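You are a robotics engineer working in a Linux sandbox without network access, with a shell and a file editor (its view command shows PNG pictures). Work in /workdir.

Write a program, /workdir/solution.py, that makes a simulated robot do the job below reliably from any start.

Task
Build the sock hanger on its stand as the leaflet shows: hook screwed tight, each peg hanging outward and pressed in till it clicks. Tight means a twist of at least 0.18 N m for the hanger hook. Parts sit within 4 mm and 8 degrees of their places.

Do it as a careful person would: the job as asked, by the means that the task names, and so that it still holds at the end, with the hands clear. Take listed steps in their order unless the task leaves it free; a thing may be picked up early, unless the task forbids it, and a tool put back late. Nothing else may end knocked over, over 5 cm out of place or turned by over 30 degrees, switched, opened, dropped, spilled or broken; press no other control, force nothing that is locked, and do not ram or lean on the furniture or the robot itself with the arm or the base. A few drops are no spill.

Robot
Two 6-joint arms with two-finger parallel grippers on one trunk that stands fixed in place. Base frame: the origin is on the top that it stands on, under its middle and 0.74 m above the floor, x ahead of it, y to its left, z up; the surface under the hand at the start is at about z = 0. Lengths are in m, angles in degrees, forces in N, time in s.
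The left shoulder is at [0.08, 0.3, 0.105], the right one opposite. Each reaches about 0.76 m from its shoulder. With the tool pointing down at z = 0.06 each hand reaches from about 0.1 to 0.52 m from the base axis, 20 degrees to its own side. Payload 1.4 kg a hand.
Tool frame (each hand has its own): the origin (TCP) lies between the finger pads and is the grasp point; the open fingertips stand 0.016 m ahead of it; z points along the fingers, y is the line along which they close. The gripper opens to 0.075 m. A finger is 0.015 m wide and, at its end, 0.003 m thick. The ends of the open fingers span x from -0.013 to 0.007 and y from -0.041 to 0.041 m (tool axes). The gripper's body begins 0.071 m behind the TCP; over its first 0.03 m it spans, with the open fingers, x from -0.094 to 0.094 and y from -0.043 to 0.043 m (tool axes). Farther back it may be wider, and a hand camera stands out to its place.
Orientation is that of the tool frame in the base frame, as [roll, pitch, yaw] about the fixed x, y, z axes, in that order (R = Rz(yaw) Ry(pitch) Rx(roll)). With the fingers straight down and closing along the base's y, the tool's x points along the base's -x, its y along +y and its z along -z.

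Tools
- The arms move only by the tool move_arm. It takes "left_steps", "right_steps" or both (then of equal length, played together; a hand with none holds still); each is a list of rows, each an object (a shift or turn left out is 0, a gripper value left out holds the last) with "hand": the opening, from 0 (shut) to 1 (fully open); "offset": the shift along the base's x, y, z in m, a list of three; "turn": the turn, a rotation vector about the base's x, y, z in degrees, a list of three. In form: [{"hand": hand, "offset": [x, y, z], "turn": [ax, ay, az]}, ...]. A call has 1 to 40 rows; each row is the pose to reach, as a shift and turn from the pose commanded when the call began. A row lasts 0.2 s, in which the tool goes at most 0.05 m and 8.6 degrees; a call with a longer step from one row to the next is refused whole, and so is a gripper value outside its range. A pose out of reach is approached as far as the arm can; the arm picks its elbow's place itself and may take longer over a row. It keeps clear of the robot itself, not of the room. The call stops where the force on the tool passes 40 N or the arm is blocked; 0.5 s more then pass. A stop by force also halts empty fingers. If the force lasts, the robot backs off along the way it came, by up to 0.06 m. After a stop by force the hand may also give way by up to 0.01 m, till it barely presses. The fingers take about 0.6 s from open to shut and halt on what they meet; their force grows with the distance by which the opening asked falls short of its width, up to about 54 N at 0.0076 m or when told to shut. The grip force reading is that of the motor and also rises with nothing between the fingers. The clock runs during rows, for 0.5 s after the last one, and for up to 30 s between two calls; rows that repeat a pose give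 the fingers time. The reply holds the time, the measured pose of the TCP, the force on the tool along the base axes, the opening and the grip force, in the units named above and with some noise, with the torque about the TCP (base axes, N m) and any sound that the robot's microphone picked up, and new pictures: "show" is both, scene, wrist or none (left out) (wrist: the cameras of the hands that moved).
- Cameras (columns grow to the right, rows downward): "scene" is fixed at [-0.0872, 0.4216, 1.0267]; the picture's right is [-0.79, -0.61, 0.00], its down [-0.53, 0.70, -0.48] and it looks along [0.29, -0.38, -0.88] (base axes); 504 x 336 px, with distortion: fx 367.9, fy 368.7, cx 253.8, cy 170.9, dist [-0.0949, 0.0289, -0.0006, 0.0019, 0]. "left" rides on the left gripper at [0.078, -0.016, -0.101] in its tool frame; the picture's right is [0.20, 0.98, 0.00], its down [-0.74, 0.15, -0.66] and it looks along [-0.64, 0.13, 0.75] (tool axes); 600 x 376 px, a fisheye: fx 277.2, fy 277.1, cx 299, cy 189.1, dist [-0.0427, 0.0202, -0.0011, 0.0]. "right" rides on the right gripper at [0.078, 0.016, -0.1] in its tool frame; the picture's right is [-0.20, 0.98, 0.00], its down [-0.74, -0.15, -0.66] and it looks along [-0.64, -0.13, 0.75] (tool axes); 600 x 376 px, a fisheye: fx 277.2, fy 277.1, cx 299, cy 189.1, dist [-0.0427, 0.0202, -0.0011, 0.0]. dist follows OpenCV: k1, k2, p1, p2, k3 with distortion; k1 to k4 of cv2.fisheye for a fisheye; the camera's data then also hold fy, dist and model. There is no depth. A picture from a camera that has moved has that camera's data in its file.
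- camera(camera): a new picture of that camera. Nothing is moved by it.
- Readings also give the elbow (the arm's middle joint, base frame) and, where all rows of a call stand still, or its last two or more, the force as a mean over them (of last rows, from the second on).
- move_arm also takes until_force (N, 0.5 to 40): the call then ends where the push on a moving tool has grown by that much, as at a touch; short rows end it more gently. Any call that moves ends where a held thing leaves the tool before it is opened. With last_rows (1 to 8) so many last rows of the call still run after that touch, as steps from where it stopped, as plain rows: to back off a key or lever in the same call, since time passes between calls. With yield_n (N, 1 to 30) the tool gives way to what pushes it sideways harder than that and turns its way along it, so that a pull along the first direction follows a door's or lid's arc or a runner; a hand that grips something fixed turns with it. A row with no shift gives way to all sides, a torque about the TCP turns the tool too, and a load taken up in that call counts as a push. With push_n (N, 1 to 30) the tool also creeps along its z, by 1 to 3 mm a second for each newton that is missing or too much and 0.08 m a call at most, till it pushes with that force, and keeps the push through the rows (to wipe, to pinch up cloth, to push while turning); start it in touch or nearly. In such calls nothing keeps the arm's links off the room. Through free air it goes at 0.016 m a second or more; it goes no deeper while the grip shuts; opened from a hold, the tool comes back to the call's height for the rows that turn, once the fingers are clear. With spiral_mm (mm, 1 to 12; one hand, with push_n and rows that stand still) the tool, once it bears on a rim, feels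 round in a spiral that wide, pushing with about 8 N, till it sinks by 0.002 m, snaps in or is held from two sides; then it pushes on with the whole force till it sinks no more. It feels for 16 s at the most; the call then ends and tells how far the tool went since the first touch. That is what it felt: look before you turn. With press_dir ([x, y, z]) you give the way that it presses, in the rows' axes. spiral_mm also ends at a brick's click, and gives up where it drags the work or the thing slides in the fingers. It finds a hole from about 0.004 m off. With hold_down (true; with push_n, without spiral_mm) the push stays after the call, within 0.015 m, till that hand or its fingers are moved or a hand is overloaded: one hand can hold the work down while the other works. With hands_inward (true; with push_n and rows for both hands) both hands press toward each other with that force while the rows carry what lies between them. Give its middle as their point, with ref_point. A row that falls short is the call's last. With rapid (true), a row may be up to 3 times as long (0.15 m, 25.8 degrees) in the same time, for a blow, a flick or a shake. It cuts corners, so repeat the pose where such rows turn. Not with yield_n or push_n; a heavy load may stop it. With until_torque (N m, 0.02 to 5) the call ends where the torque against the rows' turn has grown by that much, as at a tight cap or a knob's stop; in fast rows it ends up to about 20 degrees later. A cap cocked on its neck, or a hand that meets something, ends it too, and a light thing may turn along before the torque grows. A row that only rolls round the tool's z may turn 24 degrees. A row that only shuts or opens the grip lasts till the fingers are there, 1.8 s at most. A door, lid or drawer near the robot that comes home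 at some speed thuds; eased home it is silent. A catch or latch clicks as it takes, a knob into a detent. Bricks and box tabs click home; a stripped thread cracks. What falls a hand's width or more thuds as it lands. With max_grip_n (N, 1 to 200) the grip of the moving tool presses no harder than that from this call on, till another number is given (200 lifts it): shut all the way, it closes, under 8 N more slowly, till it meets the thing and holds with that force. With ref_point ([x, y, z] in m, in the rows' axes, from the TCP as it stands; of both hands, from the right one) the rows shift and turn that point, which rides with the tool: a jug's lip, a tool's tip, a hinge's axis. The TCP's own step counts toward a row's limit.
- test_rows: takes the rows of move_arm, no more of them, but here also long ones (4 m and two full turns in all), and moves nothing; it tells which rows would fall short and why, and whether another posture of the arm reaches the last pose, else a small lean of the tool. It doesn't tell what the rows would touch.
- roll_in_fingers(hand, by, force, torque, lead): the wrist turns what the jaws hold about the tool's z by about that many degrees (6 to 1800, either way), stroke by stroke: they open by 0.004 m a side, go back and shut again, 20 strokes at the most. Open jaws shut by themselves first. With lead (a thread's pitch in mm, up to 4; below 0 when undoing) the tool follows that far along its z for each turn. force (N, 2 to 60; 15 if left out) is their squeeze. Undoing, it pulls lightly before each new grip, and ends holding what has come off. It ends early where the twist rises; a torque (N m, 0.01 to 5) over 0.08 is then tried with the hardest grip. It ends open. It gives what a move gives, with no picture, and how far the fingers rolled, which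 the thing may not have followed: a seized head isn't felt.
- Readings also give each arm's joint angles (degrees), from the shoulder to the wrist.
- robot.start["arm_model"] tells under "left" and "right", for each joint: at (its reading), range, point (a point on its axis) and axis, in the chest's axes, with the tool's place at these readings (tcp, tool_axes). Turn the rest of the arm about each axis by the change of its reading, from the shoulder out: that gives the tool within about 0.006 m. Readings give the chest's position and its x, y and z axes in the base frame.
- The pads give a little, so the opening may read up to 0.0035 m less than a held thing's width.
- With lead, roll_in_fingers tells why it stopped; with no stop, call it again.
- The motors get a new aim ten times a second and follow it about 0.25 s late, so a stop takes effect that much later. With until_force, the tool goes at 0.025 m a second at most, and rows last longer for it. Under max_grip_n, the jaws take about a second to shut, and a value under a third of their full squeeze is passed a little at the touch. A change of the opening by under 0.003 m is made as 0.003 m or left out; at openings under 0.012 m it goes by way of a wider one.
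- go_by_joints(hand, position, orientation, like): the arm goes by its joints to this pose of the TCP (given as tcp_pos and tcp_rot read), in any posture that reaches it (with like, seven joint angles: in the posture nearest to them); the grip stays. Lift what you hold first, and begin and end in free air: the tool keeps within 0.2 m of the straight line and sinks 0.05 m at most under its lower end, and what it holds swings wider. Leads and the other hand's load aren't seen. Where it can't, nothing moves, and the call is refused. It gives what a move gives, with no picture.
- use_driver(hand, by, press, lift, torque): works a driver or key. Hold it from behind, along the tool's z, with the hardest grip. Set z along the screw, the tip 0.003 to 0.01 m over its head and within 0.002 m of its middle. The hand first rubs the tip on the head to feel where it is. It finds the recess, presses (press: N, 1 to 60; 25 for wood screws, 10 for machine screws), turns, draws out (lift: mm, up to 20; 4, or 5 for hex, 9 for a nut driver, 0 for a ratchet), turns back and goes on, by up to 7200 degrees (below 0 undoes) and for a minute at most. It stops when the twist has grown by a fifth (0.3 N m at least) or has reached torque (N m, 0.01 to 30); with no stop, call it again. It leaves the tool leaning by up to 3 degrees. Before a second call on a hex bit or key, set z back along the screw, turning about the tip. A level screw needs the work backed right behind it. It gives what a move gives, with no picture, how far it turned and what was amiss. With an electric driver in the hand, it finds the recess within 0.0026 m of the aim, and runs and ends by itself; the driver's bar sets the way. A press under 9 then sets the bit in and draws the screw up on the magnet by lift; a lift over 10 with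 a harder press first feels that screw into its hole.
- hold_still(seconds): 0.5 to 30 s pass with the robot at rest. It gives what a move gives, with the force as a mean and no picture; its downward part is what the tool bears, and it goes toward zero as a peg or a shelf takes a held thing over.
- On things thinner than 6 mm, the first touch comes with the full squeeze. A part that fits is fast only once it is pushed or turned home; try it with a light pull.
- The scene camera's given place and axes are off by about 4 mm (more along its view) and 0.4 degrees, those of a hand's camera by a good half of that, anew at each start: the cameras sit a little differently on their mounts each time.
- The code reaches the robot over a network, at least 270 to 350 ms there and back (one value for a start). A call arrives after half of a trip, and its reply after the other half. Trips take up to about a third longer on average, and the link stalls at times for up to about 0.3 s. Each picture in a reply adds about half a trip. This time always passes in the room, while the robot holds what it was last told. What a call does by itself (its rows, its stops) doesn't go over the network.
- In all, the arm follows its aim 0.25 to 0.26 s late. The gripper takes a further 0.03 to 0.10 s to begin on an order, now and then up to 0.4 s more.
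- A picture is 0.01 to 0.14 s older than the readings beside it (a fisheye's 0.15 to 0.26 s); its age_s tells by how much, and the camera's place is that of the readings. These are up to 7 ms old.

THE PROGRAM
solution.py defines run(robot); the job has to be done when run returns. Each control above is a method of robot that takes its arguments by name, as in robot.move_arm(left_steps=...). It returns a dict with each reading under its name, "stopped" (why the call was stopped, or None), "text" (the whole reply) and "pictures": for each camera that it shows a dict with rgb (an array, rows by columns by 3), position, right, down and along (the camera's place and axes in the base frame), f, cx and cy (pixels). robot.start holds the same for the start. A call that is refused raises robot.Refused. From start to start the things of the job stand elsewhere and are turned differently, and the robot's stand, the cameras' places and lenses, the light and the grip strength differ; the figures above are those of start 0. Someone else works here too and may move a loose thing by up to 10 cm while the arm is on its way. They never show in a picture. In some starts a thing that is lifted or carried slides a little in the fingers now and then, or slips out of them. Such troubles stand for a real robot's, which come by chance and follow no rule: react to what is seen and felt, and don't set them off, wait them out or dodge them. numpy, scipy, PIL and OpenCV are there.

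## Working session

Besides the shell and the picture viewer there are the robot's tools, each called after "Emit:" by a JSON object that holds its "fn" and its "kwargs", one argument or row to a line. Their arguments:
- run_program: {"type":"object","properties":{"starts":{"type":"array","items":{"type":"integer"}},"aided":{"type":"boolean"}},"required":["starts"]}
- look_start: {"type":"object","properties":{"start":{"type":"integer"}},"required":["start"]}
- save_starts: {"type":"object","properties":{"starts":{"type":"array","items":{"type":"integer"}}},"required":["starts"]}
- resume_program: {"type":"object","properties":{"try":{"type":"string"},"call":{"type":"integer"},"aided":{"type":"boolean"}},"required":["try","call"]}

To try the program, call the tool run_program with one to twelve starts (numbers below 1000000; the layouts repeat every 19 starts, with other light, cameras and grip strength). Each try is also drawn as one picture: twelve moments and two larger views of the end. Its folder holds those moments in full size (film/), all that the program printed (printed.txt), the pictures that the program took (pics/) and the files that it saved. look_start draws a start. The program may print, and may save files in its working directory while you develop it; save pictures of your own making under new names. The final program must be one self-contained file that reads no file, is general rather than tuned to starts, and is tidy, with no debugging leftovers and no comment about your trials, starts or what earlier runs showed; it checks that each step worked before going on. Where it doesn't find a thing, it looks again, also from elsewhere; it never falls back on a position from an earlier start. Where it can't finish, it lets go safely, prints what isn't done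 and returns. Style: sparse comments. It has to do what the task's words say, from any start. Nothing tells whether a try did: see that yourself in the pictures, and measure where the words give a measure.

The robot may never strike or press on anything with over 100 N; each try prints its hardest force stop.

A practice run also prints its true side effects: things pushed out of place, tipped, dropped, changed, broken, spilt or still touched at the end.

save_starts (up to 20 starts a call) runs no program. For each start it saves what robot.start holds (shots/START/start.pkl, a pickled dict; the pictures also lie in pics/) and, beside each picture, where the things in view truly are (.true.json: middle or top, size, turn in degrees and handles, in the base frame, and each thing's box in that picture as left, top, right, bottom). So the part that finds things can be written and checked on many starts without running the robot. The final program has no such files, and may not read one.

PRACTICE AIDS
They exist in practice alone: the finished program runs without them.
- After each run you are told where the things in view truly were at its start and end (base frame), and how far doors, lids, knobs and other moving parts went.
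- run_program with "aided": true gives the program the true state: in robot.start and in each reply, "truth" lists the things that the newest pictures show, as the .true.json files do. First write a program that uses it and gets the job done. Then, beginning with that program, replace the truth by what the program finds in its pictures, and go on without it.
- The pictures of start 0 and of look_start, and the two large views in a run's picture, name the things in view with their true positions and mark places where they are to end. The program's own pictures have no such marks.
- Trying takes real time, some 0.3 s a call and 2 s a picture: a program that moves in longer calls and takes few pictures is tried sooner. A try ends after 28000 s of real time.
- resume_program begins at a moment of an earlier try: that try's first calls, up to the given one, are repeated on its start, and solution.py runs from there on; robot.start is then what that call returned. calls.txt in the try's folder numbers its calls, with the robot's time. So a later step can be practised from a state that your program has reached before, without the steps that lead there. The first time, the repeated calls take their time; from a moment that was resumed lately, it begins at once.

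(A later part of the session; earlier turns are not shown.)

```bash
cd /workdir && cat src/e_parts.py src/f_chain.py src/g_hand.py
```

```text
# ---------------------------------------------------------------- the parts, as measured (mm)

SIDEWAYS = pose(R=rot((math.pi / 2, 0, 0)))


def arm_shape():
    """Origin under the round hole, x toward the head."""
    s = Shape("teal")
    s.prism(rect(-7.5, 82, -5.85, 5.85), 0, 11.6)
    s.prism(rect(82, 99.1, -8.6, 8.6), 0, 14.5)
    s.prism(square(3.5, 90.5), 0, 14.5, edges="t", hole=True)
    s.prism(circle(2.85, 10), 0, 11.6, edges="t", hole=True)
    return s.done()


def hub_shape():
    """Origin under the foot, x toward a pin."""
    s = Shape("blue")
    s.cylinder(14, 0, 14, edges="")
    s.cylinder(44.8, 14, 20, 64)
    s.cylinder(20, 20, 31.8, 40)
    s.cylinder(7.04, 31.8, 48.8, 16)
    s.cylinder(3.9, 48.8, 61, 12, edges="s")
    s.cylinder(3, 61, 62, 12, edges="t")
    for k in range(8):
        s.prism([[24.9, -3], [41.9, -10], [41.9, 10], [24.9, 3]], 20, 31.2, T=flat(0, 0, 0, (k + 0.5) * 45 * DEG))
        s.cylinder(1.3, 20, 28.9, 8, at=(30, 0), T=flat(0, 0, 0, k * 45 * DEG), edges="t")
    return s.done()


def cover_shape():
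    s = Shape("blue")
    s.cylinder(44.8, 0, 3.8, 64)
    s.cylinder(13.7, 3.8, 18.3, 32)
    s.prism(circle(7.5, 20), 0, 18.3, edges="t", hole=True)
    return s.done()


def hook_shape():
    """Origin under the cap, the ring in the x-z plane."""
    s = Shape("white")
    s.cylinder(13.05, 0, 13.8, 12)
    s.loft([np.c_[circle(r, 12), np.full(12, z)] for r, z in ((13.05, 13.8), (4, 21))], edges=False)
    ring = [(23.5 * math.cos(a), 0, 62.5 + 23.5 * math.sin(a)) for a in np.linspace(-40, 200, 9) * DEG]
    s.wire(4, [(0, 0, 21), (0, 0, 32)] + ring)
    return s.done()


def peg_shape():
    """Origin on the pin's axis under the block, x toward the clip."""
    s = Shape("yellow", 1.5)
    s.prism([[-6.9, 0], [12.8, 0], [12.05, 7.2], [-6.9, 7.2]], -5.88, 5.88, T=SIDEWAYS)
    s.prism(square(2.76), -10, 0)
    leg = np.array([[14.9, -18.7], [19.9, -18.7], [14.55, 15.4], [11.15, 15.4]])
    s.prism(leg, -5.83, 5.83, T=SIDEWAYS)
    s.prism(([42, 0] + leg * [-1, 1])[::-1], -5.83, 5.83, T=SIDEWAYS)
    s.prism([[14.1, -52], [27.9, -52], [27.1, -18.7], [14.9, -18.7]], -5.83, 5.83, T=SIDEWAYS)
    return s.done()


def stand_shape():
    s = Shape(None, 3.0)
    s.prism(square(69.9), 0, 12.6)
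    s.prism(square(30), 12.6, 83.8)
    s.prism(square(15.7), 0, 83.8, edges="t", hole=True)
    outer, inner = (circle(r, 32, phase=-2.7 * DEG) for r in (94.4, 80.1))
    s.prism(outer, 80, 89.7, smooth=True, solid=False)
    s.prism(inner, 80, 89.7, edges="tb", hole=True)
    for i in range(32):
        s.prism([inner[i - 1], outer[i - 1], outer[i], inner[i]], 80, 89.7, edges="")
    for k in range(4):
        s.prism(rect(30, 82, -8.9, 8.9), 68.2, 79.5, T=flat(0, 0, 0, k * 90 * DEG))
    return s.done()


def rack_shape():
    """Origin under the pin of the first peg, x as the pegs face."""
    s = Shape(None, 3.0)
    s.prism(rect(4.7, 109.1, -17, 250), 0, 7.7)
    for x in (0, 72):
        s.prism(rect(x + 7.1, x + 34.9, -14.7, 165.1), 7.7, 27.1)
    return s.done()


def leaflet_shape():
    s, lean, front = Shape(None, 8.0), pose(R=rot((0, 28 * DEG, 0))), (-1, 0, 0)
    s.prism(rect(0, 1, -211, 211), 0, 300, T=lean)
    for y in (-102, 0, 102):
        s.edge((0, y, 15), (0, y, 260), front, front, T=lean, count=16)
    s.edge((0, -195, 140), (0, 195, 140), front, front, T=lean, count=24)
    s.prism([[1, 0], [200, 0], [141, 264]], -211, 211, T=SIDEWAYS, edges="")
    return s.done()


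def finger_shape(side):
    """In the tool's axes, with the gripping face at y = 0."""
    s = Shape(None, 1.5)
    s.loft([[(near, side * back, z), (near, side * thick, z), (far, side * thin, z), (far, 0, z)]
            for z, near, far, back, thick, thin in
            ((14.8, 7, -5, 0, 2.7, 2.7), (-12.75, 7, -26.6, 0.66, 7.3, 2.7), (-50, 7, -45, 3.1, 22.8, 7.3))])
    return s.done()


def box_shape(*boxes):
    s = Shape(None, 4.0)
    for x0, x1, y0, y1, z0, z1 in boxes:
        s.prism(rect(x0, x1, y0, y1), z0, z1)
    return s.done()


ARM, HUB, COVER, HOOK, PEG = arm_shape(), hub_shape(), cover_shape(), hook_shape(), peg_shape()
STAND, RACK, LEAFLET = stand_shape(), rack_shape(), leaflet_shape()
PEGS_IN_RACK = [shift(0.072 * row, 0.05 * k, 0.0602) for row in range(2) for k in range(4)]
HOOK_ON_RACK = shift(0.057, 0.230, 0.008)
FINGERS = {side: finger_shape(side) for side in (1, -1)}
FINGER_BASES = {side: box_shape((-65, 7, *sorted((0, side * 23)), -62, -48), (-90, 7, *sorted((0, side * 23)), -72, -56))
                for side in (1, -1)}
WRIST = box_shape((-92, 7, -45, 45, -100, -62), (-78, -10, -34, 34, -220, -100))
CAMERA = box_shape((-15, 15, -15, 15, -26, 2))
CAMERA_ROD = box_shape((-15, 85, -22, 22, -128, -108))
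LINK = box_shape((-40, 300, -38, 38, -38, 38))
ROOM = box_shape((-30, 30, -30, 30, 0, 140))
POST = box_shape((-50, 50, -50, 50, 0, 150), (-40, 40, -105, 105, 0, 8))
MAST = box_shape((-45, 45, -45, 45, 0, 60), (-35, 35, -35, 35, 60, 600))


# ---------------------------------------------------------------- an arm's joints

def angle_about(axis, a, b):
    return math.atan2(axis @ np.cross(a, b), a @ b - (a @ axis) * (b @ axis))


class Chain:
    """A turning base, three pitch joints and two crossing wrist joints."""

    def __init__(self, model, chest):
        self.use = use = [i for i, (lo, hi) in enumerate(model["range"]) if hi > lo]
        self.at = np.array(model["at"])[use] * DEG
        self.lo, self.hi = np.array(model["range"])[use].T * DEG
        self.point = np.array(model["point"])[use] + chest
        self.axis = np.array(model["axis"])[use]
        self.axis /= norm(self.axis, axis=1)[:, None]
        self.home = pose(np.array(model["tcp"]) + chest, square_up(np.array(model["tool_axes"]).T))
        self.wrist = self.point[5] + self.axis[5] * (self.axis[5] @ (self.point[4] - self.point[5]))
        self.base = self.point[0]
        bend = angle_about(self.axis[1], *np.diff(self.point[1:4], axis=0))
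        self.lo[2] = max(self.lo[2], self.at[2] - bend + 16 * DEG)

    def frames(self, q):
        """The tool's pose, and each joint's place and axis."""
        M, points, axes = np.eye(4), [], []
        for p, a, turn in zip(self.point, self.axis, q - self.at):
            points.append(apply(M, p))
            axes.append(M[:3, :3] @ a)
            R = rot(a * turn)
            M = M @ pose(p - R @ p, R)
        return M @ self.home, np.array(points), np.array(axes)

    def tool(self, q):
        return self.frames(q)[0]

    def wrist_at(self, T):
        return apply(T @ inv(self.home), self.wrist)

    def solve(self, T):
        """Joint angles for a pose, within their ranges or not; None if it is too far away."""
        p, a, n = self.point, self.axis, self.axis[1]
        M = T @ inv(self.home)
        first = angle_about(a[0], self.wrist - p[0], apply(M, self.wrist) - p[0])
        back = rot(-a[0] * first)
        R, wrist = back @ M[:3, :3], p[0] + back @ (apply(M, self.wrist) - p[0])
        roll = R @ a[5]
        pitch = angle_about(n, a[5], roll)
        P = rot(n * pitch)
        fifth = angle_about(a[4], a[5], P.T @ roll)
        sixth = angle_about(a[5], a[4], (P @ rot(a[4] * fifth)).T @ R @ a[4])
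        upper, fore, span = p[2] - p[1], p[3] - p[2], wrist + P @ (p[3] - self.wrist) - p[1]
        bend = (span @ span - upper @ upper - fore @ fore) / (2 * norm(upper) * norm(fore))
        if not -0.99 < bend < 1.15:
            return None
        now = angle_about(n, upper, fore)
        third = math.copysign(math.acos(min(bend, 0.99)), now) - now
        second = angle_about(n, upper + rot(n * third) @ fore, span)
        q = self.at + [first, second, third, pitch - second - third, fifth, sixth]
        middle = (self.lo + self.hi) / 2
        return middle + wrap(q - middle)

    def room(self, q):
        """How far the joints are from the nearest end of their ranges."""
        return -math.pi if q is None else float(min((q - self.lo).min(), (self.hi - q).min()))


# ---------------------------------------------------------------- a hand: where it truly is, and moving it

STROKE = 0.075
TRIM = np.array([3, 3, 4, 0.8, 0.8, 0.8]) * UNITS
BASE, JOINT, TOOL, SAG, LASH, LOCAL = (slice(6 * k, 6 * k + 6) for k in range(6))
LOCAL_DOUBT = doubt(0.7, 0.7, 0.7, 0.25, 0.25, 0.25)


class Trouble(Exception):
    """A step went wrong in a way that trying again may mend."""


class Lost(Trouble):
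    """A part is not where it was thought to be."""

    def __init__(self, thing, why):
        super().__init__(f"the {thing.kind.name} {why}")
        self.thing = thing


class Hand:
    """The readings are some millimetres and degrees off; a Kalman filter learns that error from the pictures."""

    def __init__(self, robot, name):
        self.robot, self.name = robot, name
        self.chain = Chain(robot.start["arm_model"][name], np.array(robot.start["chest position"]))
        self.error = np.zeros(36)
        self.cov = block_diag(doubt(8, 8, 5, 1.5, 1.5, 1.5), np.eye(6) * (1.5 * DEG) ** 2, doubt(3, 3, 3, 1, 1, 1),
                              np.diag(np.array([0.01, 0.15, 0.2, 0.7, 0.7, 0.7]) * DEG) ** 2,
                              np.eye(6) * (0.2 * DEG) ** 2, LOCAL_DOUBT)
        self.lash, self.trim, self.read, self.thing, self.snaps = np.zeros(6), np.zeros(6), None, None, 0
        self.note(robot.start)
        self.sent, self.asked, self.drift = self.read.copy(), self.opening, 0.5
        self.mount = inv(self.read) @ View(robot.start["pictures"][name]).T
        self.mount_cov = doubt(2, 2, 3, 0.2, 0.2, 0.2)

    def note(self, reply):
        def get(key):
            return np.array(reply[f"{self.name}_{key}"], float)

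        read = pose(get("tcp_pos"), Rotation.from_euler("xyz", get("tcp_rot"), degrees=True).as_matrix())
        q = get("joint angles")[self.chain.use] * DEG
        if self.read is not None:
            self.lash = np.clip(self.lash + (q - self.q) / (0.3 * DEG), -1, 1)
            step = between(self.read, read)
            keep = math.exp(-norm(step[:3]) / 0.15 - norm(step[3:]) / 0.7)
            self.error[LOCAL] *= keep
            self.cov[LOCAL] *= keep
            self.cov[:, LOCAL] *= keep
            self.cov[LOCAL, LOCAL] += (1 - keep ** 2) * LOCAL_DOUBT
        self.read, self.q, self.opening = read, q, float(get("grip_width"))
        self.force, self.torque = get("force"), get("torque")
        self.snaps += any("heard" in line and ("snap" in line or "click" in line) for line in reply["text"].splitlines())

    def corrected(self, read, q, lash=0.0):
        T, points, axes = self.chain.frames(q)
        weights = np.array([[0, 0.65, 0.65, 0, 0, 0], [0, 0, 0.5, 0.5, 0, 0], [0, 0, 0, 0, 0.7, 0.7]]) * 9.8
        load = np.zeros(6)
        for w, last in zip(weights, (1, 2, 5)):
            arm = w @ points - w.sum() * points[:last + 1]
            load[:last + 1] += axes[:last + 1, 1] * arm[:, 0] - axes[:last + 1, 0] * arm[:, 1]
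        e = self.error
        bent = self.chain.tool(q + e[JOINT] + e[SAG] * load + e[LASH] * lash)
        base = nudge(pose(self.chain.base), e[BASE]) @ pose(-self.chain.base)
        return nudge(base @ bent @ inv(T) @ read, e[TOOL] + e[LOCAL]), points, axes, load

    @property
    def T(self):
        return self.corrected(self.read, self.q, self.lash)[0]

    def reach(self, T, rounds=4):
        """The reading and the joint angles at which the tool truly is at T; None, None if too far."""
        read = T
        for _ in range(rounds):
            q = self.chain.solve(read)
            if q is None:
                return None, None
            read = T @ inv(self.corrected(read, q, self.lash if rounds > 2 else 0.0)[0]) @ read
        return read, self.chain.solve(read)

    def room(self, T):
        rough = self.chain.room(self.chain.solve(T))
        return rough if not -12 * DEG < rough < 24 * DEG else self.chain.room(self.reach(T, 1)[1])

    def eye(self):
        """The camera as a body to fit, with the doubt that the filter has about it."""
        T, points, axes, load = self.corrected(self.read, self.q, self.lash)
        back = block_diag(T[:3, :3].T, T[:3, :3].T)
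        J = back @ np.vstack([np.cross(axes, T[:3, 3] - points).T, axes.T])
        base = np.block([[np.eye(3), np.cross(np.eye(3), T[:3, 3] - self.chain.base).T], [np.zeros((3, 3)), np.eye(3)]])
        self.slope = np.hstack([back @ base, J, np.eye(6), J * load, J * self.lash, np.eye(6)])
        cov = self.slope @ self.cov @ self.slope.T + doubt(0.1, 0.1, 0.1, 0.04, 0.04, 0.04)
        return Body([], T @ self.mount, cov, pivot=inv(self.mount))

    def learn(self, eye):
        gain = self.cov @ self.slope.T @ inv(eye.cov)
        self.error = self.error + gain @ eye.off()
        self.cov = self.cov - gain @ (eye.cov - eye.left) @ gain.T

    def fingers(self, opening):
        return [(shapes[side], shift(0, side * opening / 2, 0)) for shapes in (FINGERS, FINGER_BASES) for side in (1, -1)]

    def shapes(self, T, opening):
        own = self.fingers(opening) + [(WRIST, np.eye(4)), (CAMERA_ROD, np.eye(4)), (CAMERA, self.mount)]
        return [(s, T @ L) for s, L in own]

    def bones(self, q):
        """Points along the arm from its elbow to its gripper."""
        T, points, _ = self.chain.frames(q)
        joints = [points[2], points[3], self.chain.wrist_at(T), apply(T, (-0.04, 0, -0.1))]
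        return np.vstack([np.linspace(a, b, n) for a, b, n in zip(joints, joints[1:], (8, 3, 3))])

    def links(self):
        _, points, axes = self.chain.frames(self.q)
        out = self.shapes(self.T, self.opening)
        for a, b in zip(points[1:3], points[2:4]):
            x = (b - a) / norm(b - a)
            out.append((LINK, pose(a, square_up(np.array([x, axes[1], np.cross(x, axes[1])]).T))))
        return out

    def width(self):
        return max(self.opening, self.thing.grasp.width) if self.thing else self.opening

    def view(self, reply):
        view = View(reply["pictures"][self.name])
        own = self.fingers(self.width()) + [(WRIST, np.eye(4))]
        view.free[view.cover([(s, inv(self.mount) @ L) for s, L in own], 3)] = 0
        return view

    def find_fingers(self, reply):
        """Learns the camera's place on the gripper from the empty fingers in a picture."""
        view = View(reply["pictures"][self.name])
        view.free[280:] = 0
        eye = Body([], self.mount, self.mount_cov)
        fingers = [Body(self.fingers(self.opening)[:2], np.eye(4), weight=0.3)]
        search(view, eye, fingers, eye, count=150, blur=4)
        if refine(view, eye, fingers, reaches=(3, 2)) > 0.4:
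            self.error[TOOL] += between(eye.T @ inv(self.mount), np.eye(4))
            self.mount, self.mount_cov = eye.T, eye.left + doubt(0.2, 0.2, 0.3, 0.01, 0.01, 0.01)

    def rows(self, poses, opening=None):
        rows = []
        for T in poses:
            row = {"offset": (T[:3, 3] - self.sent[:3, 3]).tolist(),
                   "turn": (rotvec(T[:3, :3] @ self.sent[:3, :3].T) / DEG).tolist()}
            rows.append(row if opening is None else dict(row, hand=min(1.0, max(0.0, opening / STROKE))))
        return rows

    def send(self, poses, opening=None, picture=False, **options):
        """Commands poses (as readings). Returns the reply; after a stop the command is taken to be the reading."""
        poses = list(poses) + [poses[-1]] * (2 if picture else 0)
        for k in range(0, len(poses), 40):
            part, last = poses[k:k + 40], k + 40 >= len(poses)
            shown = {"show": "wrist"} if picture and last else {}
            try:
                reply = self.robot.move_arm(**{f"{self.name}_steps": self.rows(part, opening)}, **shown, **options)
            except self.robot.Refused as refusal:
                raise Trouble(f"a move was refused: {refusal}") from None
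            self.note(reply)
            self.asked = self.asked if opening is None else opening
            self.sent = part[-1]
            if reply["stopped"]:
                self.sent, self.trim, self.drift = self.read.copy(), np.zeros(6), 1.0
                break
        if self.thing and self.asked == 0 and self.opening < 0.4 * self.thing.grasp.width:
            raise Lost(self.let_go(), "slipped out of the fingers")
        return reply

    def take(self, thing, grasp, T):
        thing.T, thing.taken, thing.hand, thing.grasp, self.thing = T, T, self, grasp, thing

    def let_go(self):
        thing = self.thing
        thing.T, thing.hand, self.thing = self.T @ thing.T, None, None
        return thing

    def steps(self, goal, step=0.03, turn=7 * DEG, start=None):
        start = self.sent if start is None else start
        d = between(start, goal)
        n = int(max(norm(d[:3]) / step, norm(d[3:]) / turn)) + 1
        return [blend(start, goal, (k + 1) / n) for k in range(n)]

    def command(self, T):
        """What to command for a true pose, allowing for how the arm has lately fallen short."""
        read, q = self.reach(T)
        if self.chain.room(q) < -0.5 * DEG:
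            raise Trouble("a place is out of reach")
        return pose(read[:3, 3] + self.trim[:3], rot(self.trim[3:]) @ read[:3, :3])

    def go(self, T, step=0.02, touching=False, **options):
        """Straight to a true pose."""
        self.trim *= math.exp(-norm(self.miss(T)) / 0.05)
        reply = self.send(self.steps(self.command(T), step), **options)
        if not touching and not reply["stopped"]:
            short = np.r_[-self.miss(T), rotvec(T[:3, :3] @ self.T[:3, :3].T)]
            self.trim = np.clip(self.trim + 0.7 * short, -TRIM, TRIM)
        return reply

    def wiggle(self, T, radius, point, twist=0.0, turns=3, **options):
        """Circles round a pose, first wider and then closer again, turning to and fro about a point of the tool."""
        poses, centre, start = [], pose(apply(T, point)), self.command(T) @ inv(T)
        for s in np.arange(1, 6 * turns + 1) / (6 * turns):
            size, a = math.sin(math.pi * s ** 1.5) ** 0.7 if s < 1 else 0.0, 2 * math.pi * turns * s
            move = flat(size * radius * math.cos(a), size * radius * math.sin(a), 0, size * twist * math.sin(1.5 * a))
            poses.append(start @ centre @ move @ inv(centre) @ T)
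        return self.send(self.steps(poses[0]) + poses[1:], **options)

    def sweep(self, T, centre, angle, **options):
        """From a pose round an upright axis."""
        n = int(abs(angle) / (8.3 * DEG)) + 1
        poses = [self.sent]
        for k in range(1, n + 1):
            poses += self.steps(self.command(swung(T, centre, angle * k / n)), turn=8.5 * DEG, start=poses[-1])
        return self.send(poses, **options)

    def bear(self, T, force):
        """From a touch at T, pushes down harder step by step till something snaps in, gives way, or takes the force."""
        depth, snaps = 0.008, self.snaps
        while depth < 0.11 and self.room(raised(T, -depth)) > 0:
            stopped = self.go(raised(T, -depth), 0.004, True)["stopped"]
            if stopped or self.snaps > snaps or self.force[2] > force or norm(self.miss(T) / (5, 5, 8)) > MM:
                break
            depth += min(0.012, 4.5 * depth / max(self.force[2], 1.0))

    def miss(self, T, point=(0, 0, 0)):
        return apply(self.T, point) - apply(T, point)

    def settle(self, T, within, point=(0, 0, 0), tries=5):
        """Goes on correcting till a point that rides with the tool is within so many millimetres."""
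        for _ in range(tries):
            if norm(self.miss(T, point) / within) < MM and norm(between(self.T, T)[3:]) < 0.9 * DEG:
                return
            self.go(T)

    def grip(self, opening, **options):
        return self.send([self.sent] * 2, opening, **options)
```

```bash
cd /workdir && cat src/h_kinds.py src/i_world.py
```

```text
# ---------------------------------------------------------------- kinds of part, and ways to hold them

class Grasp:
    """The tool's pose in a part's frame, from where the fingertips end (mm) and how the tool points (degrees).
    A rough grasp only serves to carry the part to where it can be taken better."""

    def __init__(self, tip, heading, tilt, width, cost=0.0, spare=7, frame=np.eye(4), rough=False):
        R = aim(heading * DEG, tilt * DEG)
        low = (6 if tilt >= 0 else -6) * R[2, 0]
        self.T = frame @ pose((np.array(tip) - R @ (1, 0, 15.5) - low * UP) * MM, R)
        self.width, self.open, self.cost = width * MM, (width + 2 * spare) * MM, cost
        self.name, self.rough = (tuple(tip), heading, tilt), rough


class Kind:
    """hover: how far over its grasp a hand stops to look; lift: how far the part first goes straight up;
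    entry: how far over its place it may first catch; tip: the point of it that has to find the way in;
    proud: how far over its place it rests until it is screwed or pressed home; held: its doubt in the fingers."""

    def __init__(self, name, shape, count, hover, lift, entry, tip, grasps, period=2 * math.pi, proud=0.0,
                 held=doubt(1.5, 0.5, 1.5, 0.6, 3, 0.8)):
        self.name, self.shape, self.count, self.period, self.proud, self.held = name, shape, count, period, proud, held
        self.hover, self.lift, self.entry, self.tip = hover, lift, entry, np.array(tip)
        self.grasps = sorted(grasps, key=lambda g: g.cost)
        self.rests = [pose((0, 0, -shape.box[0][2]))]

    def rested(self, T):
        """The nearest pose in which the part rests on the table."""
        rest = max(self.rests, key=lambda rest: rest[2, :3] @ T[2, :3])
        turned = flat(0, 0, 0, yaw_of(T @ inv(rest))) @ rest
        return shift(*(apply(T, self.shape.middle) - apply(turned, self.shape.middle))[:2], 0) @ turned


def lean_cost(tilt, best):
    return abs(tilt - best) / 20 + max(0, -tilt) / 20


def hook_grasp(quarter, tilt):
    """By the ring's faces for an even quarter, by its rim for an odd one."""
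    x, y = rot(UP * quarter * math.pi / 2)[:2, 0] * 8
    z, width = ((68, 8), (55, 54.5))[quarter % 2]
    return Grasp((x, y, z), 90 * quarter, tilt, width, lean_cost(tilt, 40), 10.2)


ARMS = Kind("arm", ARM, 8, 0.04, 0.022, 0.0112, (0.003, 0, 0), [
    Grasp((x, 0, 2), heading, tilt, 11.7, lean_cost(tilt, 20) + abs(x - 38) / 15 + heading / 400)
    for x in (38, 26, 56, 12, 70) for heading in (0, 180) for tilt in range(-20, 46, 10)] + [
    Grasp((0, 0, -2.5), heading, tilt, 13, 2 + abs(roll) / 6 + lean_cost(tilt, 10) + abs(x - 45) / 30, 6,
          pose((x * MM, 0, 0.0058 + abs(roll) * 4e-5), rot((roll * DEG, 0, 0))), rough=True)
    for x in (45, 68, 20) for heading in (0, 180) for tilt in (-10, 5, 20, 35) for roll in (-24, -16, -8, 8, 16, 24)])
HUBS = Kind("hub", HUB, 1, 0.05, 0.025, 0.0138, (0, 0, 0), [
    Grasp((0, 0, 33.5), heading, tilt, 14.1, lean_cost(tilt, 25), 10)
    for heading in range(0, 360, 15) for tilt in range(5, 46, 10)], 45 * DEG)
COVERS = Kind("cover", COVER, 1, 0.04, 0.025, 0.030, (0, 0, 0), [
    Grasp((0, 0, 5.5), heading, tilt, 27.4, lean_cost(tilt, 25), 10)
    for heading in range(0, 360, 15) for tilt in range(5, 46, 10)], 0.0)
HOOKS = Kind("hook", HOOK, 1, 0.045, 0.02, 0.012, (0, 0, 0), [
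    hook_grasp(quarter, tilt) for quarter in range(4) for tilt in range(20, 56, 5)], proud=0.0082)
PEGS = Kind("peg", PEG, 8, 0.035, 0.026, 0.010, (0, 0, -0.01), [
    Grasp((x, 0, 1.5), heading, tilt, 11.7, x / 25 + lean_cost(tilt, 25), 6)
    for x in (3, 17) for heading in (0, 180) for tilt in range(-25, 76, 10)] + [
    Grasp((0, 0, 0), heading, tilt, 19.7, 1 + lean / 7 + lean_cost(tilt, 25), 6, pose((0.021, 0, z), rot((0, -lean * DEG, 0))))
    for lean, z in ((0, 0.0085), (7, 0.0095)) for heading in (90, 270) for tilt in range(-25, 76, 10)],
    proud=0.0035, held=doubt(0.6, 0.25, 0.6, 0.3, 1.0, 0.3))
KINDS = (HUBS, ARMS, COVERS, HOOKS, PEGS)


# ---------------------------------------------------------------- what stands where

ON_TABLE = doubt(8, 8, 0.15, 0.1, 0.1, 10)
ASKEW = doubt(4, 4, 4, 7, 7, 7)


def on_table(spots):
    return (spots[:, 0] > 0.0) & (spots[:, 0] < 0.75) & (np.abs(spots[:, 1]) < 0.8)


class Thing:
    """A part or a fixture. While it is held, T is its pose in the tool's frame; racked is its pose in the rack's."""

    def __init__(self, shape, T, kind=None, cov=None):
        self.shape, self.T, self.kind, self.cov = shape, T, kind, cov
        self.racked = self.taken = self.grasp = self.hand = None
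        self.built = self.fast = self.askew = False
        self.sure, self.tried = 0.0, []

    def middle(self):
        return apply(self.T, self.shape.middle)

    def hold(self):
        """Its grasp as it really is."""
        grasp = copy.copy(self.grasp)
        grasp.T = inv(self.T)
        return grasp

    def body(self, cov):
        """For fitting; the doubt is along upright axes through its middle."""
        return Body(self.shape, self.T, cov, pivot=inv(self.T) @ flat(*self.middle(), yaw_of(self.T)))


class World:
    def __init__(self, hands):
        self.hands, self.things, self.lost = hands, [], []
        self.stand = self.leaflet = self.rack = None
        self.sides = np.array([-0.42, 0.42])

    def of(self, kind, built=None):
        return [t for t in self.things if t.kind is kind and built in (None, t.built)]

    def fixtures(self):
        return [t for t in (self.stand, self.leaflet, self.rack) if t]

    def standing(self, but=()):
        return [t for t in self.fixtures() + self.things if t.hand is None and t not in but]

    def blockers(self, but=()):
        return [Body(t.shape, t.T) for t in self.standing(but)]

    def mask_robot(self, view, camera, hands):
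        view.free[view.cover([(s, inv(camera) @ T) for h in hands for s, T in h.links()], 1)] = 0

    def find_sides(self, view):
        """How far the table is seen to go to the right and to the left; a wall may stand there."""
        x, y = np.mgrid[0.0:0.7:0.01, -1.0:1.0:0.005]
        uv = view.project(apply(inv(view.T), np.stack([x, y, 0 * x], -1)))
        r, g, b = np.log(view.sample(view.soft, uv) + 6).transpose(2, 0, 1)
        free = view.is_free(uv)
        middle = free & (np.abs(y) < 0.3) & (x < 0.45)
        wood = free & (np.abs(r - b - np.median((r - b)[middle])) < 0.15) & (np.abs(r - g - np.median((r - g)[middle])) < 0.07)
        table = y[0][wood.sum(0) >= np.maximum(5, 0.35 * free.sum(0))]
        if len(table):
            self.sides = np.array([min(self.sides[0], table.min()), max(self.sides[1], table.max())])

    def scan(self, view, eye, shape, places, yaws, cov, tries=4):
        """The best fit of something that stands on the table at one of many places."""
        use = np.flatnonzero(shape.N1[:, 2] + shape.N2[:, 2] > (0.3 if shape is STAND else -2))
        use = use[::1 + len(use) // 90]
        M, found = inv(eye.T) @ batch_poses(np.c_[places, np.zeros((len(places), 4))]), []
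        for yaw in yaws:
            R = rot(UP * yaw)
            gain = nearness(view, M, shape.P[use] @ R.T, shape.along[use] @ R.T, None, 2.0)
            for _ in range(tries):
                k = np.argmax(gain)
                found.append((gain[k], flat(*places[k], 0, yaw)))
                gain[norm(places - places[k], axis=1) < 0.02] = 0
        bodies = [Body(shape, T, cov) for _, T in sorted(found, key=lambda f: -f[0])[:2 * tries]]
        body = max(bodies, key=lambda b: search(view, eye, [b], b, self.blockers(), count=60, rounds=5, blur=3))
        body.prior = body.T.copy()
        refine(view, eye, [body], self.blockers())
        return body

    def find_fixtures(self, view, eye):
        def grid(x0, x1, y0, y1, step):
            return np.mgrid[x0:x1:step, y0:y1:step].reshape(2, -1).T

        if not self.stand:
            body = self.scan(view, eye, STAND, grid(0.2, 0.62, -0.45, 0.5, 0.007), np.array([0, 30, -30]) * DEG,
                             doubt(6, 6, 0.1, 0.01, 0.01, 12))
            if body.score < 0.55:
                return
            self.stand = Thing(STAND, flat(*body.T[:2, 3], 0, wrap(yaw_of(body.T), 90 * DEG)))
        x, y = self.stand.T[:2, 3]
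        if not self.leaflet:
            body = self.scan(view, eye, LEAFLET, grid(x + 0.08, x + 0.3, y - 0.25, y + 0.25, 0.005),
                             np.arange(-15, 16, 2) * DEG, doubt(4, 4, 0.1, 0.01, 0.01, 1.5))
            if body.score < 0.4:
                return
            self.leaflet = Thing(LEAFLET, flat(*body.T[:2, 3], 0, yaw_of(body.T)), cov=doubt(3, 3, 0.1, 0.1, 0.1, 0.7))
        if not self.rack:
            self.find_rack(view, eye)

    def unexplained(self, view, eye, colour, but=()):
        """The pixels of a colour that nothing known accounts for."""
        known = [(t.shape, t.T) for t in self.standing(but) if t.shape.colour == colour or t is self.leaflet]
        known += [(t.shape, t.hand.T @ t.T) for t in self.things if t.hand]
        return (view.colour(colour) > 0.5) & (view.free > 0) & ~view.cover([(s, inv(eye.T) @ T) for s, T in known], 2)

    def find_rack(self, view, eye):
        v, u = np.nonzero(self.unexplained(view, eye, "yellow"))
        spots = view.on_level(eye.T, np.c_[u, v], 0.055)[:, :2] if len(u) else np.zeros((0, 2))
        spots = spots[on_table(spots)]
        if len(spots) < 60:
            return
        shapes = [(RACK, np.eye(4)), (HOOK, HOOK_ON_RACK)] + [(PEG, L) for L in PEGS_IN_RACK]
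        middle, cov = shift(0.05, 0.075, 0), doubt(20, 30, 0.1, 0.01, 0.01, 7)
        bodies = [Body(shapes, flat(*np.median(spots, 0), 0, yaw) @ inv(middle), cov, pivot=middle)
                  for yaw in np.arange(0, 360, 15) * DEG]
        body = max(bodies, key=lambda b: search(view, eye, [b], b, count=80, rounds=3, blur=3))
        body.prior = body.T.copy()
        search(view, eye, [body], body, cov=doubt(6, 25, 0.1, 0.01, 0.01, 3), blur=3)
        if refine(view, eye, [body]) > 0.35:
            self.rack = Thing(RACK, flat(*body.T[:2, 3], 0, yaw_of(body.T)), cov=doubt(4, 4, 0.1, 0.1, 0.1, 1))
            for shape, L in shapes[1:]:
                self.things.append(Thing(shape, self.rack.T @ L, PEGS if shape is PEG else HOOKS))
                self.things[-1].racked, self.things[-1].sure = L, 0.8

    def judge(self, view, eye, body, blob, blockers):
        """How well a fitted body explains a patch of colour and the edges in it, and how much of it shows."""
        whole = view.cover(body.placed(eye))
        own = whole & (view.free > 0) & (blob | ~view.cover([p for b in blockers for p in b.placed(eye)], 2))
        drawn = np.ones(blob.shape, np.uint8)
        for part in edge_points(view, eye, [body], blockers)[0]:
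            u, v = np.rint(part[2]).astype(int).T
            drawn[v, u] = 0
        near = cv2.distanceTransform(drawn, cv2.DIST_L2, 3)
        edges = view.edge_pixels() & (cv2.dilate(blob.astype(np.uint8), np.ones((3, 3))) > 0) & (view.free > 0)
        explained = np.mean(near[edges] < 3) if edges.any() else 0.0
        match = (body.score * explained * (own & blob).sum() / max(1, (own | blob).sum())) ** (1 / 3)
        return match, (own & blob).sum() / max(1, whole.sum())

    def identify(self, view, eye, blob, kinds, but=()):
        """The part that fits a patch of colour best, resting on the table or lying askew near where one was lost."""
        v, u = np.nonzero(blob)
        blockers, best, solid = self.blockers(but), (0.0, None), Obstacles((t.shape, t.T) for t in self.fixtures())
        for kind in kinds:
            trials = []
            for rest in kind.rests:
                middle = apply(rest, kind.shape.middle)
                spots = view.on_level(eye.T, np.c_[u, v], middle[2])[:, :2]
                centre = spots.mean(0)
                pixel = norm(np.r_[centre, 0] - eye.T[:3, 3]) / view.f[0]
                if not on_table(centre[None])[0] or not 0.3 < norm(spots - centre, axis=1).max() / kind.shape.radius < 2.2:
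                    continue
                for yaw in np.arange(0, kind.period + 1e-6 if rest is kind.rests[0] else 7, 15 * DEG)[:24]:
                    thing = Thing(kind.shape, flat(*centre, 0, yaw) @ shift(-middle[0], -middle[1], 0) @ rest, kind)
                    body = thing.body(ON_TABLE)
                    trials.append((search(view, eye, [body], body, count=40, rounds=3, blur=max(2.0, 0.004 / pixel)), thing, body))
            trials = sorted(trials, key=lambda t: -t[0])[:5]
            for old in self.lost if view.fisheye else ():
                if old.kind is kind and view.cover([(kind.shape, inv(eye.T) @ old.T)], 8)[blob].any():
                    for _ in range(4):
                        thing = Thing(kind.shape, old.T, kind)
                        body, thing.askew = thing.body(ASKEW), True
                        trials.append((search(view, eye, [body], body, blockers, blur=8), thing, body))
            for _, thing, body in trials:
                body.prior = body.T.copy()
                search(view, eye, [body], body, blockers, 0.15 * body.cov, count=60, rounds=5, blur=3)
                refine(view, eye, [body], blockers, reaches=(3, 2))
                match, shown = self.judge(view, eye, body, blob, blockers)
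                if thing.askew:
                    match -= 0.03 + max(0.0, -0.003 - lowest([(kind.shape, body.T)])) / 0.01
                elif view.fisheye and solid.gap([(kind.shape, body.T)], 0.001, -0.003) < -0.003:
                    match -= 0.2
                if match > best[0]:
                    thing.T, thing.sure = body.T, match * min(1.0, shown + 0.15)
                    best = match, thing
        return best[1] if best[0] > 0.6 else None

    def discover(self, view, eye):
        """Adds the parts that show in a picture and are missing or only guessed at so far."""
        still = Body([], eye.T)
        for colour in ("blue", "teal", "yellow"):
            kinds = [k for k in KINDS if k.shape.colour == colour and sum(t.sure > 0.7 for t in self.of(k)) < k.count]
            guessed = [t for t in self.things if t.kind in kinds and t.sure <= 0.7]
            n, labels, stats, _ = cv2.connectedComponentsWithStats(self.unexplained(view, still, colour, guessed).astype(np.uint8))
            for k in sorted(range(1, n), key=lambda k: -stats[k, 4])[:12]:
                thing = self.identify(view, still, labels == k, kinds, guessed) if stats[k, 4] >= 25 else None
                if thing:
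                    self.add(thing)

    def add(self, thing):
        same = [t for t in self.things if t.shape.colour == thing.shape.colour and t.hand is None
                and (Obstacles([(t.shape, t.T)]).gap([(thing.shape, thing.T)]) < 0 or norm(t.middle() - thing.middle()) < 0.02)]
        if all(t.sure < thing.sure and not t.built for t in same):
            self.things = [t for t in self.things if t not in same] + [thing]
            if len(self.of(thing.kind)) > thing.kind.count:
                self.things.remove(min(self.of(thing.kind, False), key=lambda t: t.sure))

    def lose(self, thing):
        self.things.remove(thing)
        self.lost = self.lost[-3:] + [thing]

    def missing(self):
        return [kind for kind in KINDS if len(self.of(kind)) < kind.count]

    def complete(self):
        return all(sum(t.sure > 0.7 for t in self.of(k)) == k.count for k in KINDS)
```

```bash
cd /workdir && cat src/j_plan.py src/k_skills.py
```

```text
# ---------------------------------------------------------------- planning

ARMS_APART = 0.115


def obstacles(world, hand, but=(), other=True):
    placed = [(t.shape, t.T) for t in world.standing(but)] + [(MAST, np.eye(4))]
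    for h in world.hands:
        placed.append((POST, pose((*h.chain.base[:2], 0))))
        if other and h is not hand:
            placed += h.links()
    return Obstacles(placed, world.sides + [0.01, -0.01])


def strain(hand, T, opening, around, rise, caution=1.0):
    """The cost of working at T and of rising straight from it; None if the arm can't or the hand would touch."""
    room = hand.room(T)
    if room < 4 * DEG * caution:
        return None
    room = min(room, hand.room(raised(T, rise)))
    if room < 2 * DEG * caution or lowest(hand.shapes(T, opening)[2:]) < 0.005 + 0.003 * caution:
        return None
    gap = 0.012
    for dz in (0, rise / 2, rise):
        shapes = hand.shapes(raised(T, dz), opening)
        gap = min(around.gap(shapes[2:], gap + 0.003, 0.005) - 0.003, around.gap(shapes[:2], gap - 0.005, -0.002) + 0.005)
        if gap < 0.004 + 0.0016 * caution:
            return None
    return 1.5 * max(0, 1 - room / (12 * DEG)) + 2 * (1 - gap / 0.012)


def lifted(hand, q, dz):
    """Joint angles that hold the tool higher, leaning it outward as far as that takes."""
    T, _, axes = hand.chain.frames(q)
    for lean in range(0, 61, 10):
        up = hand.chain.solve(pose(T[:3, 3] + dz * UP, rot(-axes[1] * lean * DEG) @ T[:3, :3]))
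        if hand.chain.room(up) > 2 * DEG:
            return up
    return None


def route(hand, goal, around, opening, bones, margin):
    """Joint angles to pass through from where the hand is to the goal, keeping clear of everything; or None."""
    def where(q):
        return hand.corrected(hand.chain.tool(q), q)[0]

    def clearance(T, need):
        shapes = hand.shapes(T, opening) + ([(hand.thing.shape, T @ hand.thing.T)] if hand.thing else [])
        return min(lowest(shapes), around.gap(shapes, need + 0.001, need - 0.001))

    def size(d):
        return norm(d * [0.4, 0.4, 0.35, 0.2, 0.2, 0.12], axis=-1)

    def passable(q):
        own = hand.bones(q)
        if cdist(own, bones).min() < apart or around.off_walls(own[:, 1]) < 0.045:
            return False
        T = where(q)
        need = min([margin] + [gap - 0.002 + 500 * margin ** 2 * norm(T[:3, 3] - E[:3, 3]) for E, gap in ends])
        return clearance(T, need) >= need

    def free(a, b):
        n = int(size(b - a) / 0.015) + 2
        return all(passable(a + (b - a) * k / n) for k in sorted(range(1, n), key=lambda k: -(k & -k)))

    nodes = [np.clip(hand.q, hand.chain.lo, hand.chain.hi), goal]
    ends, apart = [], min([ARMS_APART] + [cdist(hand.bones(q), bones).min() - 0.005 for q in nodes])
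    for T in map(where, nodes):
        shapes = hand.shapes(T, opening) + ([(hand.thing.shape, T @ hand.thing.T)] if hand.thing else [])
        ends.append((T, min(lowest(shapes), around.gap(shapes, margin, -1))))
    checked = {}
    for batch in range(5):
        if batch == 0:
            more = [lifted(hand, nodes[0] + s * (goal - nodes[0]), dz) for s in (0, 0.5, 1) for dz in (0.03, 0.07, 0.12, 0.18)]
        else:
            more = [lifted(hand, nodes[0] + RANDOM.choice([0, 1, RANDOM.random()]) * (goal - nodes[0])
                           + RANDOM.standard_normal(6) * RANDOM.uniform(3, 15) * DEG, RANDOM.uniform(0, 0.16)) for _ in range(20)]
        nodes += [q for q in more if q is not None and passable(q)]
        Q = np.array(nodes)
        cost = size(Q[:, None] - Q[None]) + 0.01
        for (i, j), ok in checked.items():
            cost[i, j] = cost[j, i] = cost[i, j] * ok
        for _ in range(60):
            length, before = dijkstra(cost, indices=0, return_predecessors=True)
            if np.isinf(length[1]):
                break
            path = [1]
            while path[-1]:
                path.append(before[path[-1]])
            for i, j in (sorted(pair) for pair in zip(path, path[1:])):
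                if (i, j) not in checked:
                    checked[i, j] = free(nodes[i], nodes[j])
                if not checked[i, j]:
                    cost[i, j] = cost[j, i] = 0
                    break
            else:
                return [nodes[i] for i in path[::-1]]
    return None


# ---------------------------------------------------------------- looking, travelling, picking up

JOSTLED = doubt(0.3, 0.3, 0.05, 0.05, 0.05, 0.5)
SLID = doubt(5, 0.1, 5, 0.1, 10, 0.1)
PLAY = doubt(1, 1, 0.2, 0.2, 0.2, 1.2)
SEATED = doubt(1, 1, 1.5, 1.5, 1.5, 1.5)
WIDE_OPEN = 0.055
FITS = 0.44


class Skills:
    def __init__(self, robot):
        self.robot = robot
        self.hands = [Hand(robot, name) for name in HANDS]
        self.world, self.busy, self.seen = World(self.hands), None, None

    def other(self, hand):
        return self.hands[hand is self.hands[0]]

    def look(self, hand, reply=None, focus=None, spread=ON_TABLE):
        """Fits what is known to a picture of a hand's camera. Returns the bodies by thing."""
        world = self.world
        if reply is None or hand.name not in reply["pictures"]:
            reply = self.robot.camera(camera=hand.name)
        view, eye = hand.view(reply), hand.eye()
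        world.mask_robot(view, eye.T, [self.other(hand)])

        def shows(thing):
            X = apply(inv(eye.T), thing.middle())
            return norm(X) < 0.3 + 2 * thing.shape.radius and X[2] > 0.4 * norm(X) - thing.shape.radius

        def known():
            bodies = {t: t.body(t.cov + JOSTLED if t.built else t.cov) for t in shown
                      if (t.built or t.kind is None) and t is not focus}
            racked = [t for t in shown if t.racked is not None and t is not focus and world.rack in bodies]
            for t in racked:
                bodies[world.rack].shapes.append((t.shape, t.racked))
            if hand.thing:
                bodies[hand.thing] = self.held_body(hand, hand.thing.taken)
            return bodies, [Body(t.shape, t.T) for t in shown if t not in bodies and t is not focus and t not in racked]

        shown = [t for t in world.standing() if shows(t)]
        bodies, blockers = known()
        anchors = [b for t, b in bodies.items() if t is not world.leaflet]
        unsure = math.sqrt(np.trace(eye.cov[:3, :3]) + 0.12 ** 2 * np.trace(eye.cov[3:, 3:]))
        if unsure > 0.002:
            tries = []
            for _ in range(3 if unsure > 0.006 else 1):
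                eye.T = eye.prior.copy()
                tries.append((search(view, eye, anchors, eye, blockers, blur=min(8.0, 2 + 700 * unsure)), eye.T))
            value, eye.T = max(tries, key=lambda t: t[0])
            if value < 0.45:
                eye.T = eye.prior.copy()
        if world.of(HOOKS, True) and world.stand in bodies:
            self.follow_hanger(view, eye, bodies)
            bodies, blockers = known()
        rest = list(bodies.values()) + blockers
        if focus:
            bodies[focus] = self.find(view, eye, focus, rest, spread, min(unsure, 0.01))
        if hand.thing:
            bodies[hand.thing] = self.follow_held(view, Body([], eye.T), hand, [b for b in rest if not b.held])
        refine(view, eye, list(bodies.values()), blockers)
        if any(b.score > FITS and b.seen > 30 for b in bodies.values() if not b.held):
            hand.learn(eye)
        for t, b in bodies.items():
            if b.score > FITS and b.seen > 25 and b.cov is not None:
                t.T = hand.mount @ b.T if b.held else b.T
                if t.built or t.kind is None:
                    t.cov = b.left + doubt(0.1, 0.1, 0.02, 0.02, 0.02, 0.05)
        for t in world.things:
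            if t.racked is not None and t is not focus:
                t.T = world.rack.T @ t.racked
        self.seen = view, eye
        return bodies

    def held_body(self, hand, T):
        return Body(hand.thing.shape, inv(hand.mount) @ T, hand.thing.kind.held, True, inv(T))

    def follow_held(self, view, eye, hand, others):
        """The held part as it was taken, unless the picture fits clearly better with it slid between the fingers."""
        body, slid = self.held_body(hand, hand.thing.taken), self.held_body(hand, hand.thing.T)
        search(view, eye, [body], body, others, count=100, rounds=5, blur=4)
        refine(view, eye, [body], others, reaches=(3, 2))
        search(view, eye, [slid], slid, others, SLID, blur=10)
        slid = self.held_body(hand, hand.mount @ slid.T)
        refine(view, eye, [slid], others, reaches=(3, 2))
        if slid.score > max(FITS, body.score + 0.04 + 4 / (slid.seen + 1)) and slid.seen > 0.6 * body.seen:
            hand.thing.taken = hand.mount @ slid.T
            return slid
        return body

    def follow_hanger(self, view, eye, bodies):
        """The hanger has some play in the stand; moves all its parts by what a picture shows of that."""
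        stand, parts = self.world.stand, [t for t in self.world.things if t.built and t.hand is None]
        firm = [t for t in parts if t.kind in (ARMS, COVERS)]
        whole = Body([(t.shape, t.T) for t in firm], np.eye(4), PLAY, pivot=raised(stand.T, 0.09))
        others = [b for t, b in bodies.items() if t not in firm and t is not stand]
        if search(view, eye, [whole], whole, others + [bodies[stand]], count=100, rounds=5, blur=4) > 0.4:
            refine(view, eye, [whole, bodies[stand]], others, reaches=(3, 2))
        if whole.score > 0.5 and whole.seen > 80:
            for t in parts:
                t.T = whole.T @ t.T

    def find(self, view, eye, thing, blockers, spread, unsure):
        """Searches round where a thing was; an arm is also tried end for end."""
        starts = [thing.T]
        if thing.kind is ARMS and not thing.built and thing.sure < 1:
            starts.append(swung(thing.T, thing.middle(), math.pi))
        best = None
        for T in starts:
            body = Thing(thing.shape, T).body(spread)
            cov = spread + doubt(*[400 * unsure] * 3, *[100 * unsure] * 3)
            value = search(view, eye, [body], body, blockers, cov, blur=8 if spread[0, 0] > 1e-5 else 4)
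            if best is None or value > best[0]:
                best = value, body
        body = best[1]
        d = body.off() * (1 if spread is ASKEW else np.array([1, 1, 0, 0, 0, 1]))
        body.prior = nudge(body.prior @ body.pivot, d) @ inv(body.pivot)
        return body

    def travel(self, hand, T, opening=None, picture=False, but=()):
        """To a true pose, round everything that is known."""
        read, q = hand.reach(T)
        if hand.chain.room(q) < 0:
            raise Trouble("a place is out of reach")
        span = hand.width() if opening is None else max(opening, hand.opening)
        other = self.other(hand)
        for margin in (0.022, 0.016, 0.011):
            path = route(hand, q, obstacles(self.world, hand, but), span, other.bones(other.q), margin)
            if path:
                break
        else:
            raise Trouble("no free way for the arm")
        poses, fix = [], inv(hand.chain.tool(hand.q)) @ hand.read
        for a, b in zip(path, path[1:]):
            track = [hand.chain.tool(a + (b - a) * s) @ fix for s in np.linspace(0, 1, 9)]
            d = np.array([between(A, B) for A, B in zip(track, track[1:])])
            n = int(8 * max(norm(d[:, :3], axis=1).max() / 0.04, norm(d[:, 3:], axis=1).max() / (7.5 * DEG))) + 1
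            shares = np.r_[0.4, np.arange(1, n + 1) + 0.2, n + 0.8] / (n + 1)
            poses += [hand.chain.tool(a + (b - a) * s) @ fix for s in list(shares) + [1]]
        hand.trim[:] = 0
        poses[-1] = read
        rows = []
        for P in poses:
            rows += hand.steps(P, 0.048, 8.4 * DEG, rows[-1] if rows else None)
        reply = hand.send(rows, opening, picture)
        if reply["stopped"]:
            raise Trouble(f"the {hand.name} arm was stopped: {reply['stopped']}")
        hand.sent, hand.drift = blend(hand.sent, hand.read, hand.drift), max(0.1, hand.drift / (1 + hand.drift))
        return reply

    def park(self, hand, azimuth=65):
        """Folds an arm up, high and pointing to its own side as far as the wall allows."""
        walls = Obstacles([], self.world.sides)
        for way in np.arange(azimuth, -40, -5) * DEG * np.sign(hand.chain.base[1]):
            T = pose(hand.chain.base * [1, 1, 0] + rot(UP * way) @ (0.2, 0, 0.3), aim(way, 47 * DEG))
            if walls.gap(hand.shapes(T, STROKE), 0.05) > 0.045:
                break
        if norm(hand.miss(T)) > 0.03:
            self.travel(hand, T)

    def glance(self):
        reply = self.robot.camera(camera="scene")
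        view = View(reply["pictures"]["scene"])
        eye = Body([], view.T)
        self.world.mask_robot(view, view.T, self.hands)
        self.world.find_sides(view)
        self.world.find_fixtures(view, eye)
        if self.world.leaflet:
            self.world.discover(view, eye)

    def survey(self):
        for azimuth in (None, 75, 20, -15):
            if azimuth is not None:
                for hand in self.hands:
                    self.park(hand, azimuth)
            self.glance()
            if self.world.complete():
                return

    def vantage(self, hand, spot, turn=0.0, heights=(0.15, 0.19, 0.23)):
        """A pose from which a hand's camera looks down on a spot of the table, or None."""
        way, around = math.atan2(*(spot[:2] - hand.chain.base[:2])[::-1]), obstacles(self.world, hand)
        for back, tilt in ((0.03, 10), (0.03, 22), (0.07, 22), (0.12, 30), (0.2, 40), (-0.03, 5)):
            for height in heights:
                T = pose(np.r_[spot[:2], height] - rot(UP * way) @ (back, 0, 0), aim(way + turn, tilt * DEG))
                if hand.room(T) > 5 * DEG and around.gap(hand.shapes(T, STROKE), 0.035) > 0.03:
                    return T
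        return None

    def get_bearings(self, hand):
        """Pictures of a fixture from a few sides, from which the filter learns the arm's error."""
        spots = [self.world.stand.middle(), self.world.rack.middle()]
        spot = spots[int(norm((spots[0] - hand.chain.base)[:2]) > 0.55)]
        for turn, height in ((0, 0.2), (45, 0.17), (-45, 0.17)):
            T = self.vantage(hand, spot, turn * DEG, [height])
            if T is not None:
                reply = self.travel(hand, T, STROKE if turn == 0 else WIDE_OPEN, picture=True)
                hand.find_fingers(reply)
                self.scan(hand, reply)

    def inspect(self, spot, turn=0.0):
        """Looks for missing parts round a spot, with the nearer hand."""
        for hand in sorted(self.hands, key=lambda h: norm(h.chain.base[:2] - spot[:2]) - 0.1 * (h is self.busy)):
            T = self.vantage(hand, spot, turn * DEG)
            if T is not None:
                self.use(hand)
                return self.scan(hand, self.travel(hand, T, STROKE, picture=True))

    def scan(self, hand, reply=None):
        self.look(hand, reply)
        self.world.discover(*self.seen)

    def hunt(self, centre):
        """Looks for missing parts: where one last was, from farther off, and then all over the table."""
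        ring = [centre[:2] + offset for offset in circle(0.11, 4, phase=45 * DEG)]
        table = [np.array([x, y]) for x in (0.2, 0.42) for y in np.arange(self.world.sides[0] + 0.15, self.world.sides[1], 0.2)]
        table.sort(key=lambda spot: norm(spot - centre[:2]))
        looks = [(self.scan, self.busy), (self.inspect, centre), (self.glance,), (self.inspect, centre, 50),
                 (self.inspect, centre, -50), (self.survey,)] + [(self.inspect, spot) for spot in ring + table]
        for look, *args in looks:
            if self.world.missing():
                with contextlib.suppress(Trouble):
                    look(*args)

    def use(self, hand):
        self.busy = hand
        self.park(self.other(hand))

    def pick(self, hand, thing, grasp):
        hover = thing.kind.hover
        for _ in range(3):
            reply = self.travel(hand, self.above(hand, thing.T @ grasp.T, hover), max(WIDE_OPEN, grasp.open), picture=True)
            before = thing.T
            self.locate(hand, thing, reply, ASKEW if thing.askew else ON_TABLE)
            if strain(hand, thing.T @ grasp.T, grasp.open, obstacles(self.world, hand, [thing]), thing.kind.lift, 0.2) is None:
                raise Trouble(f"the {thing.kind.name} lies otherwise than it seemed")
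            moved = between(before @ grasp.T, thing.T @ grasp.T)
            if norm(moved[:3]) < 0.02 and norm(moved[3:]) < 15 * DEG:
                break
        hand.go(self.above(hand, thing.T @ grasp.T, 0.7 * hover), opening=grasp.open)
        reply = hand.go(raised(thing.T @ grasp.T, 0.006), step=0.008, picture=True)
        self.locate(hand, thing, reply, SEATED if thing.askew else doubt(2, 2, 0.15, 0.1, 0.1, 2))
        hand.settle(thing.T @ grasp.T, (1.2, 1.2, 1.2), tries=4)
        offset = between(grasp.T, inv(thing.T) @ hand.T) * [1, 0, 1, 0, 1, 0]
        hand.grip(0.0)
        if abs(hand.opening - grasp.width + 0.001) > 0.003:
            hand.grip(grasp.open)
            hand.go(self.above(hand, hand.T, hover))
            raise Lost(thing, "was missed by the fingers")
        hand.take(thing, grasp, inv(nudge(grasp.T, offset)))
        return hand.go(self.above(hand, hand.T, thing.kind.lift), step=0.008)

    def above(self, hand, T, height):
        """As far above a pose as asked, or as the arm gets."""
        for share in (1, 0.85, 0.7, 0.55, 0.4):
            if hand.room(raised(T, share * height)) > 1.5 * DEG:
                break
        return raised(T, share * height)

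    def locate(self, hand, thing, reply, spread):
        body = self.look(hand, reply, thing, spread)[thing]
        if body.score <= FITS or body.seen <= 25:
            raise Lost(thing, "is not where it was")
        thing.sure, thing.cov, thing.racked = 1.0, body.left, None
```

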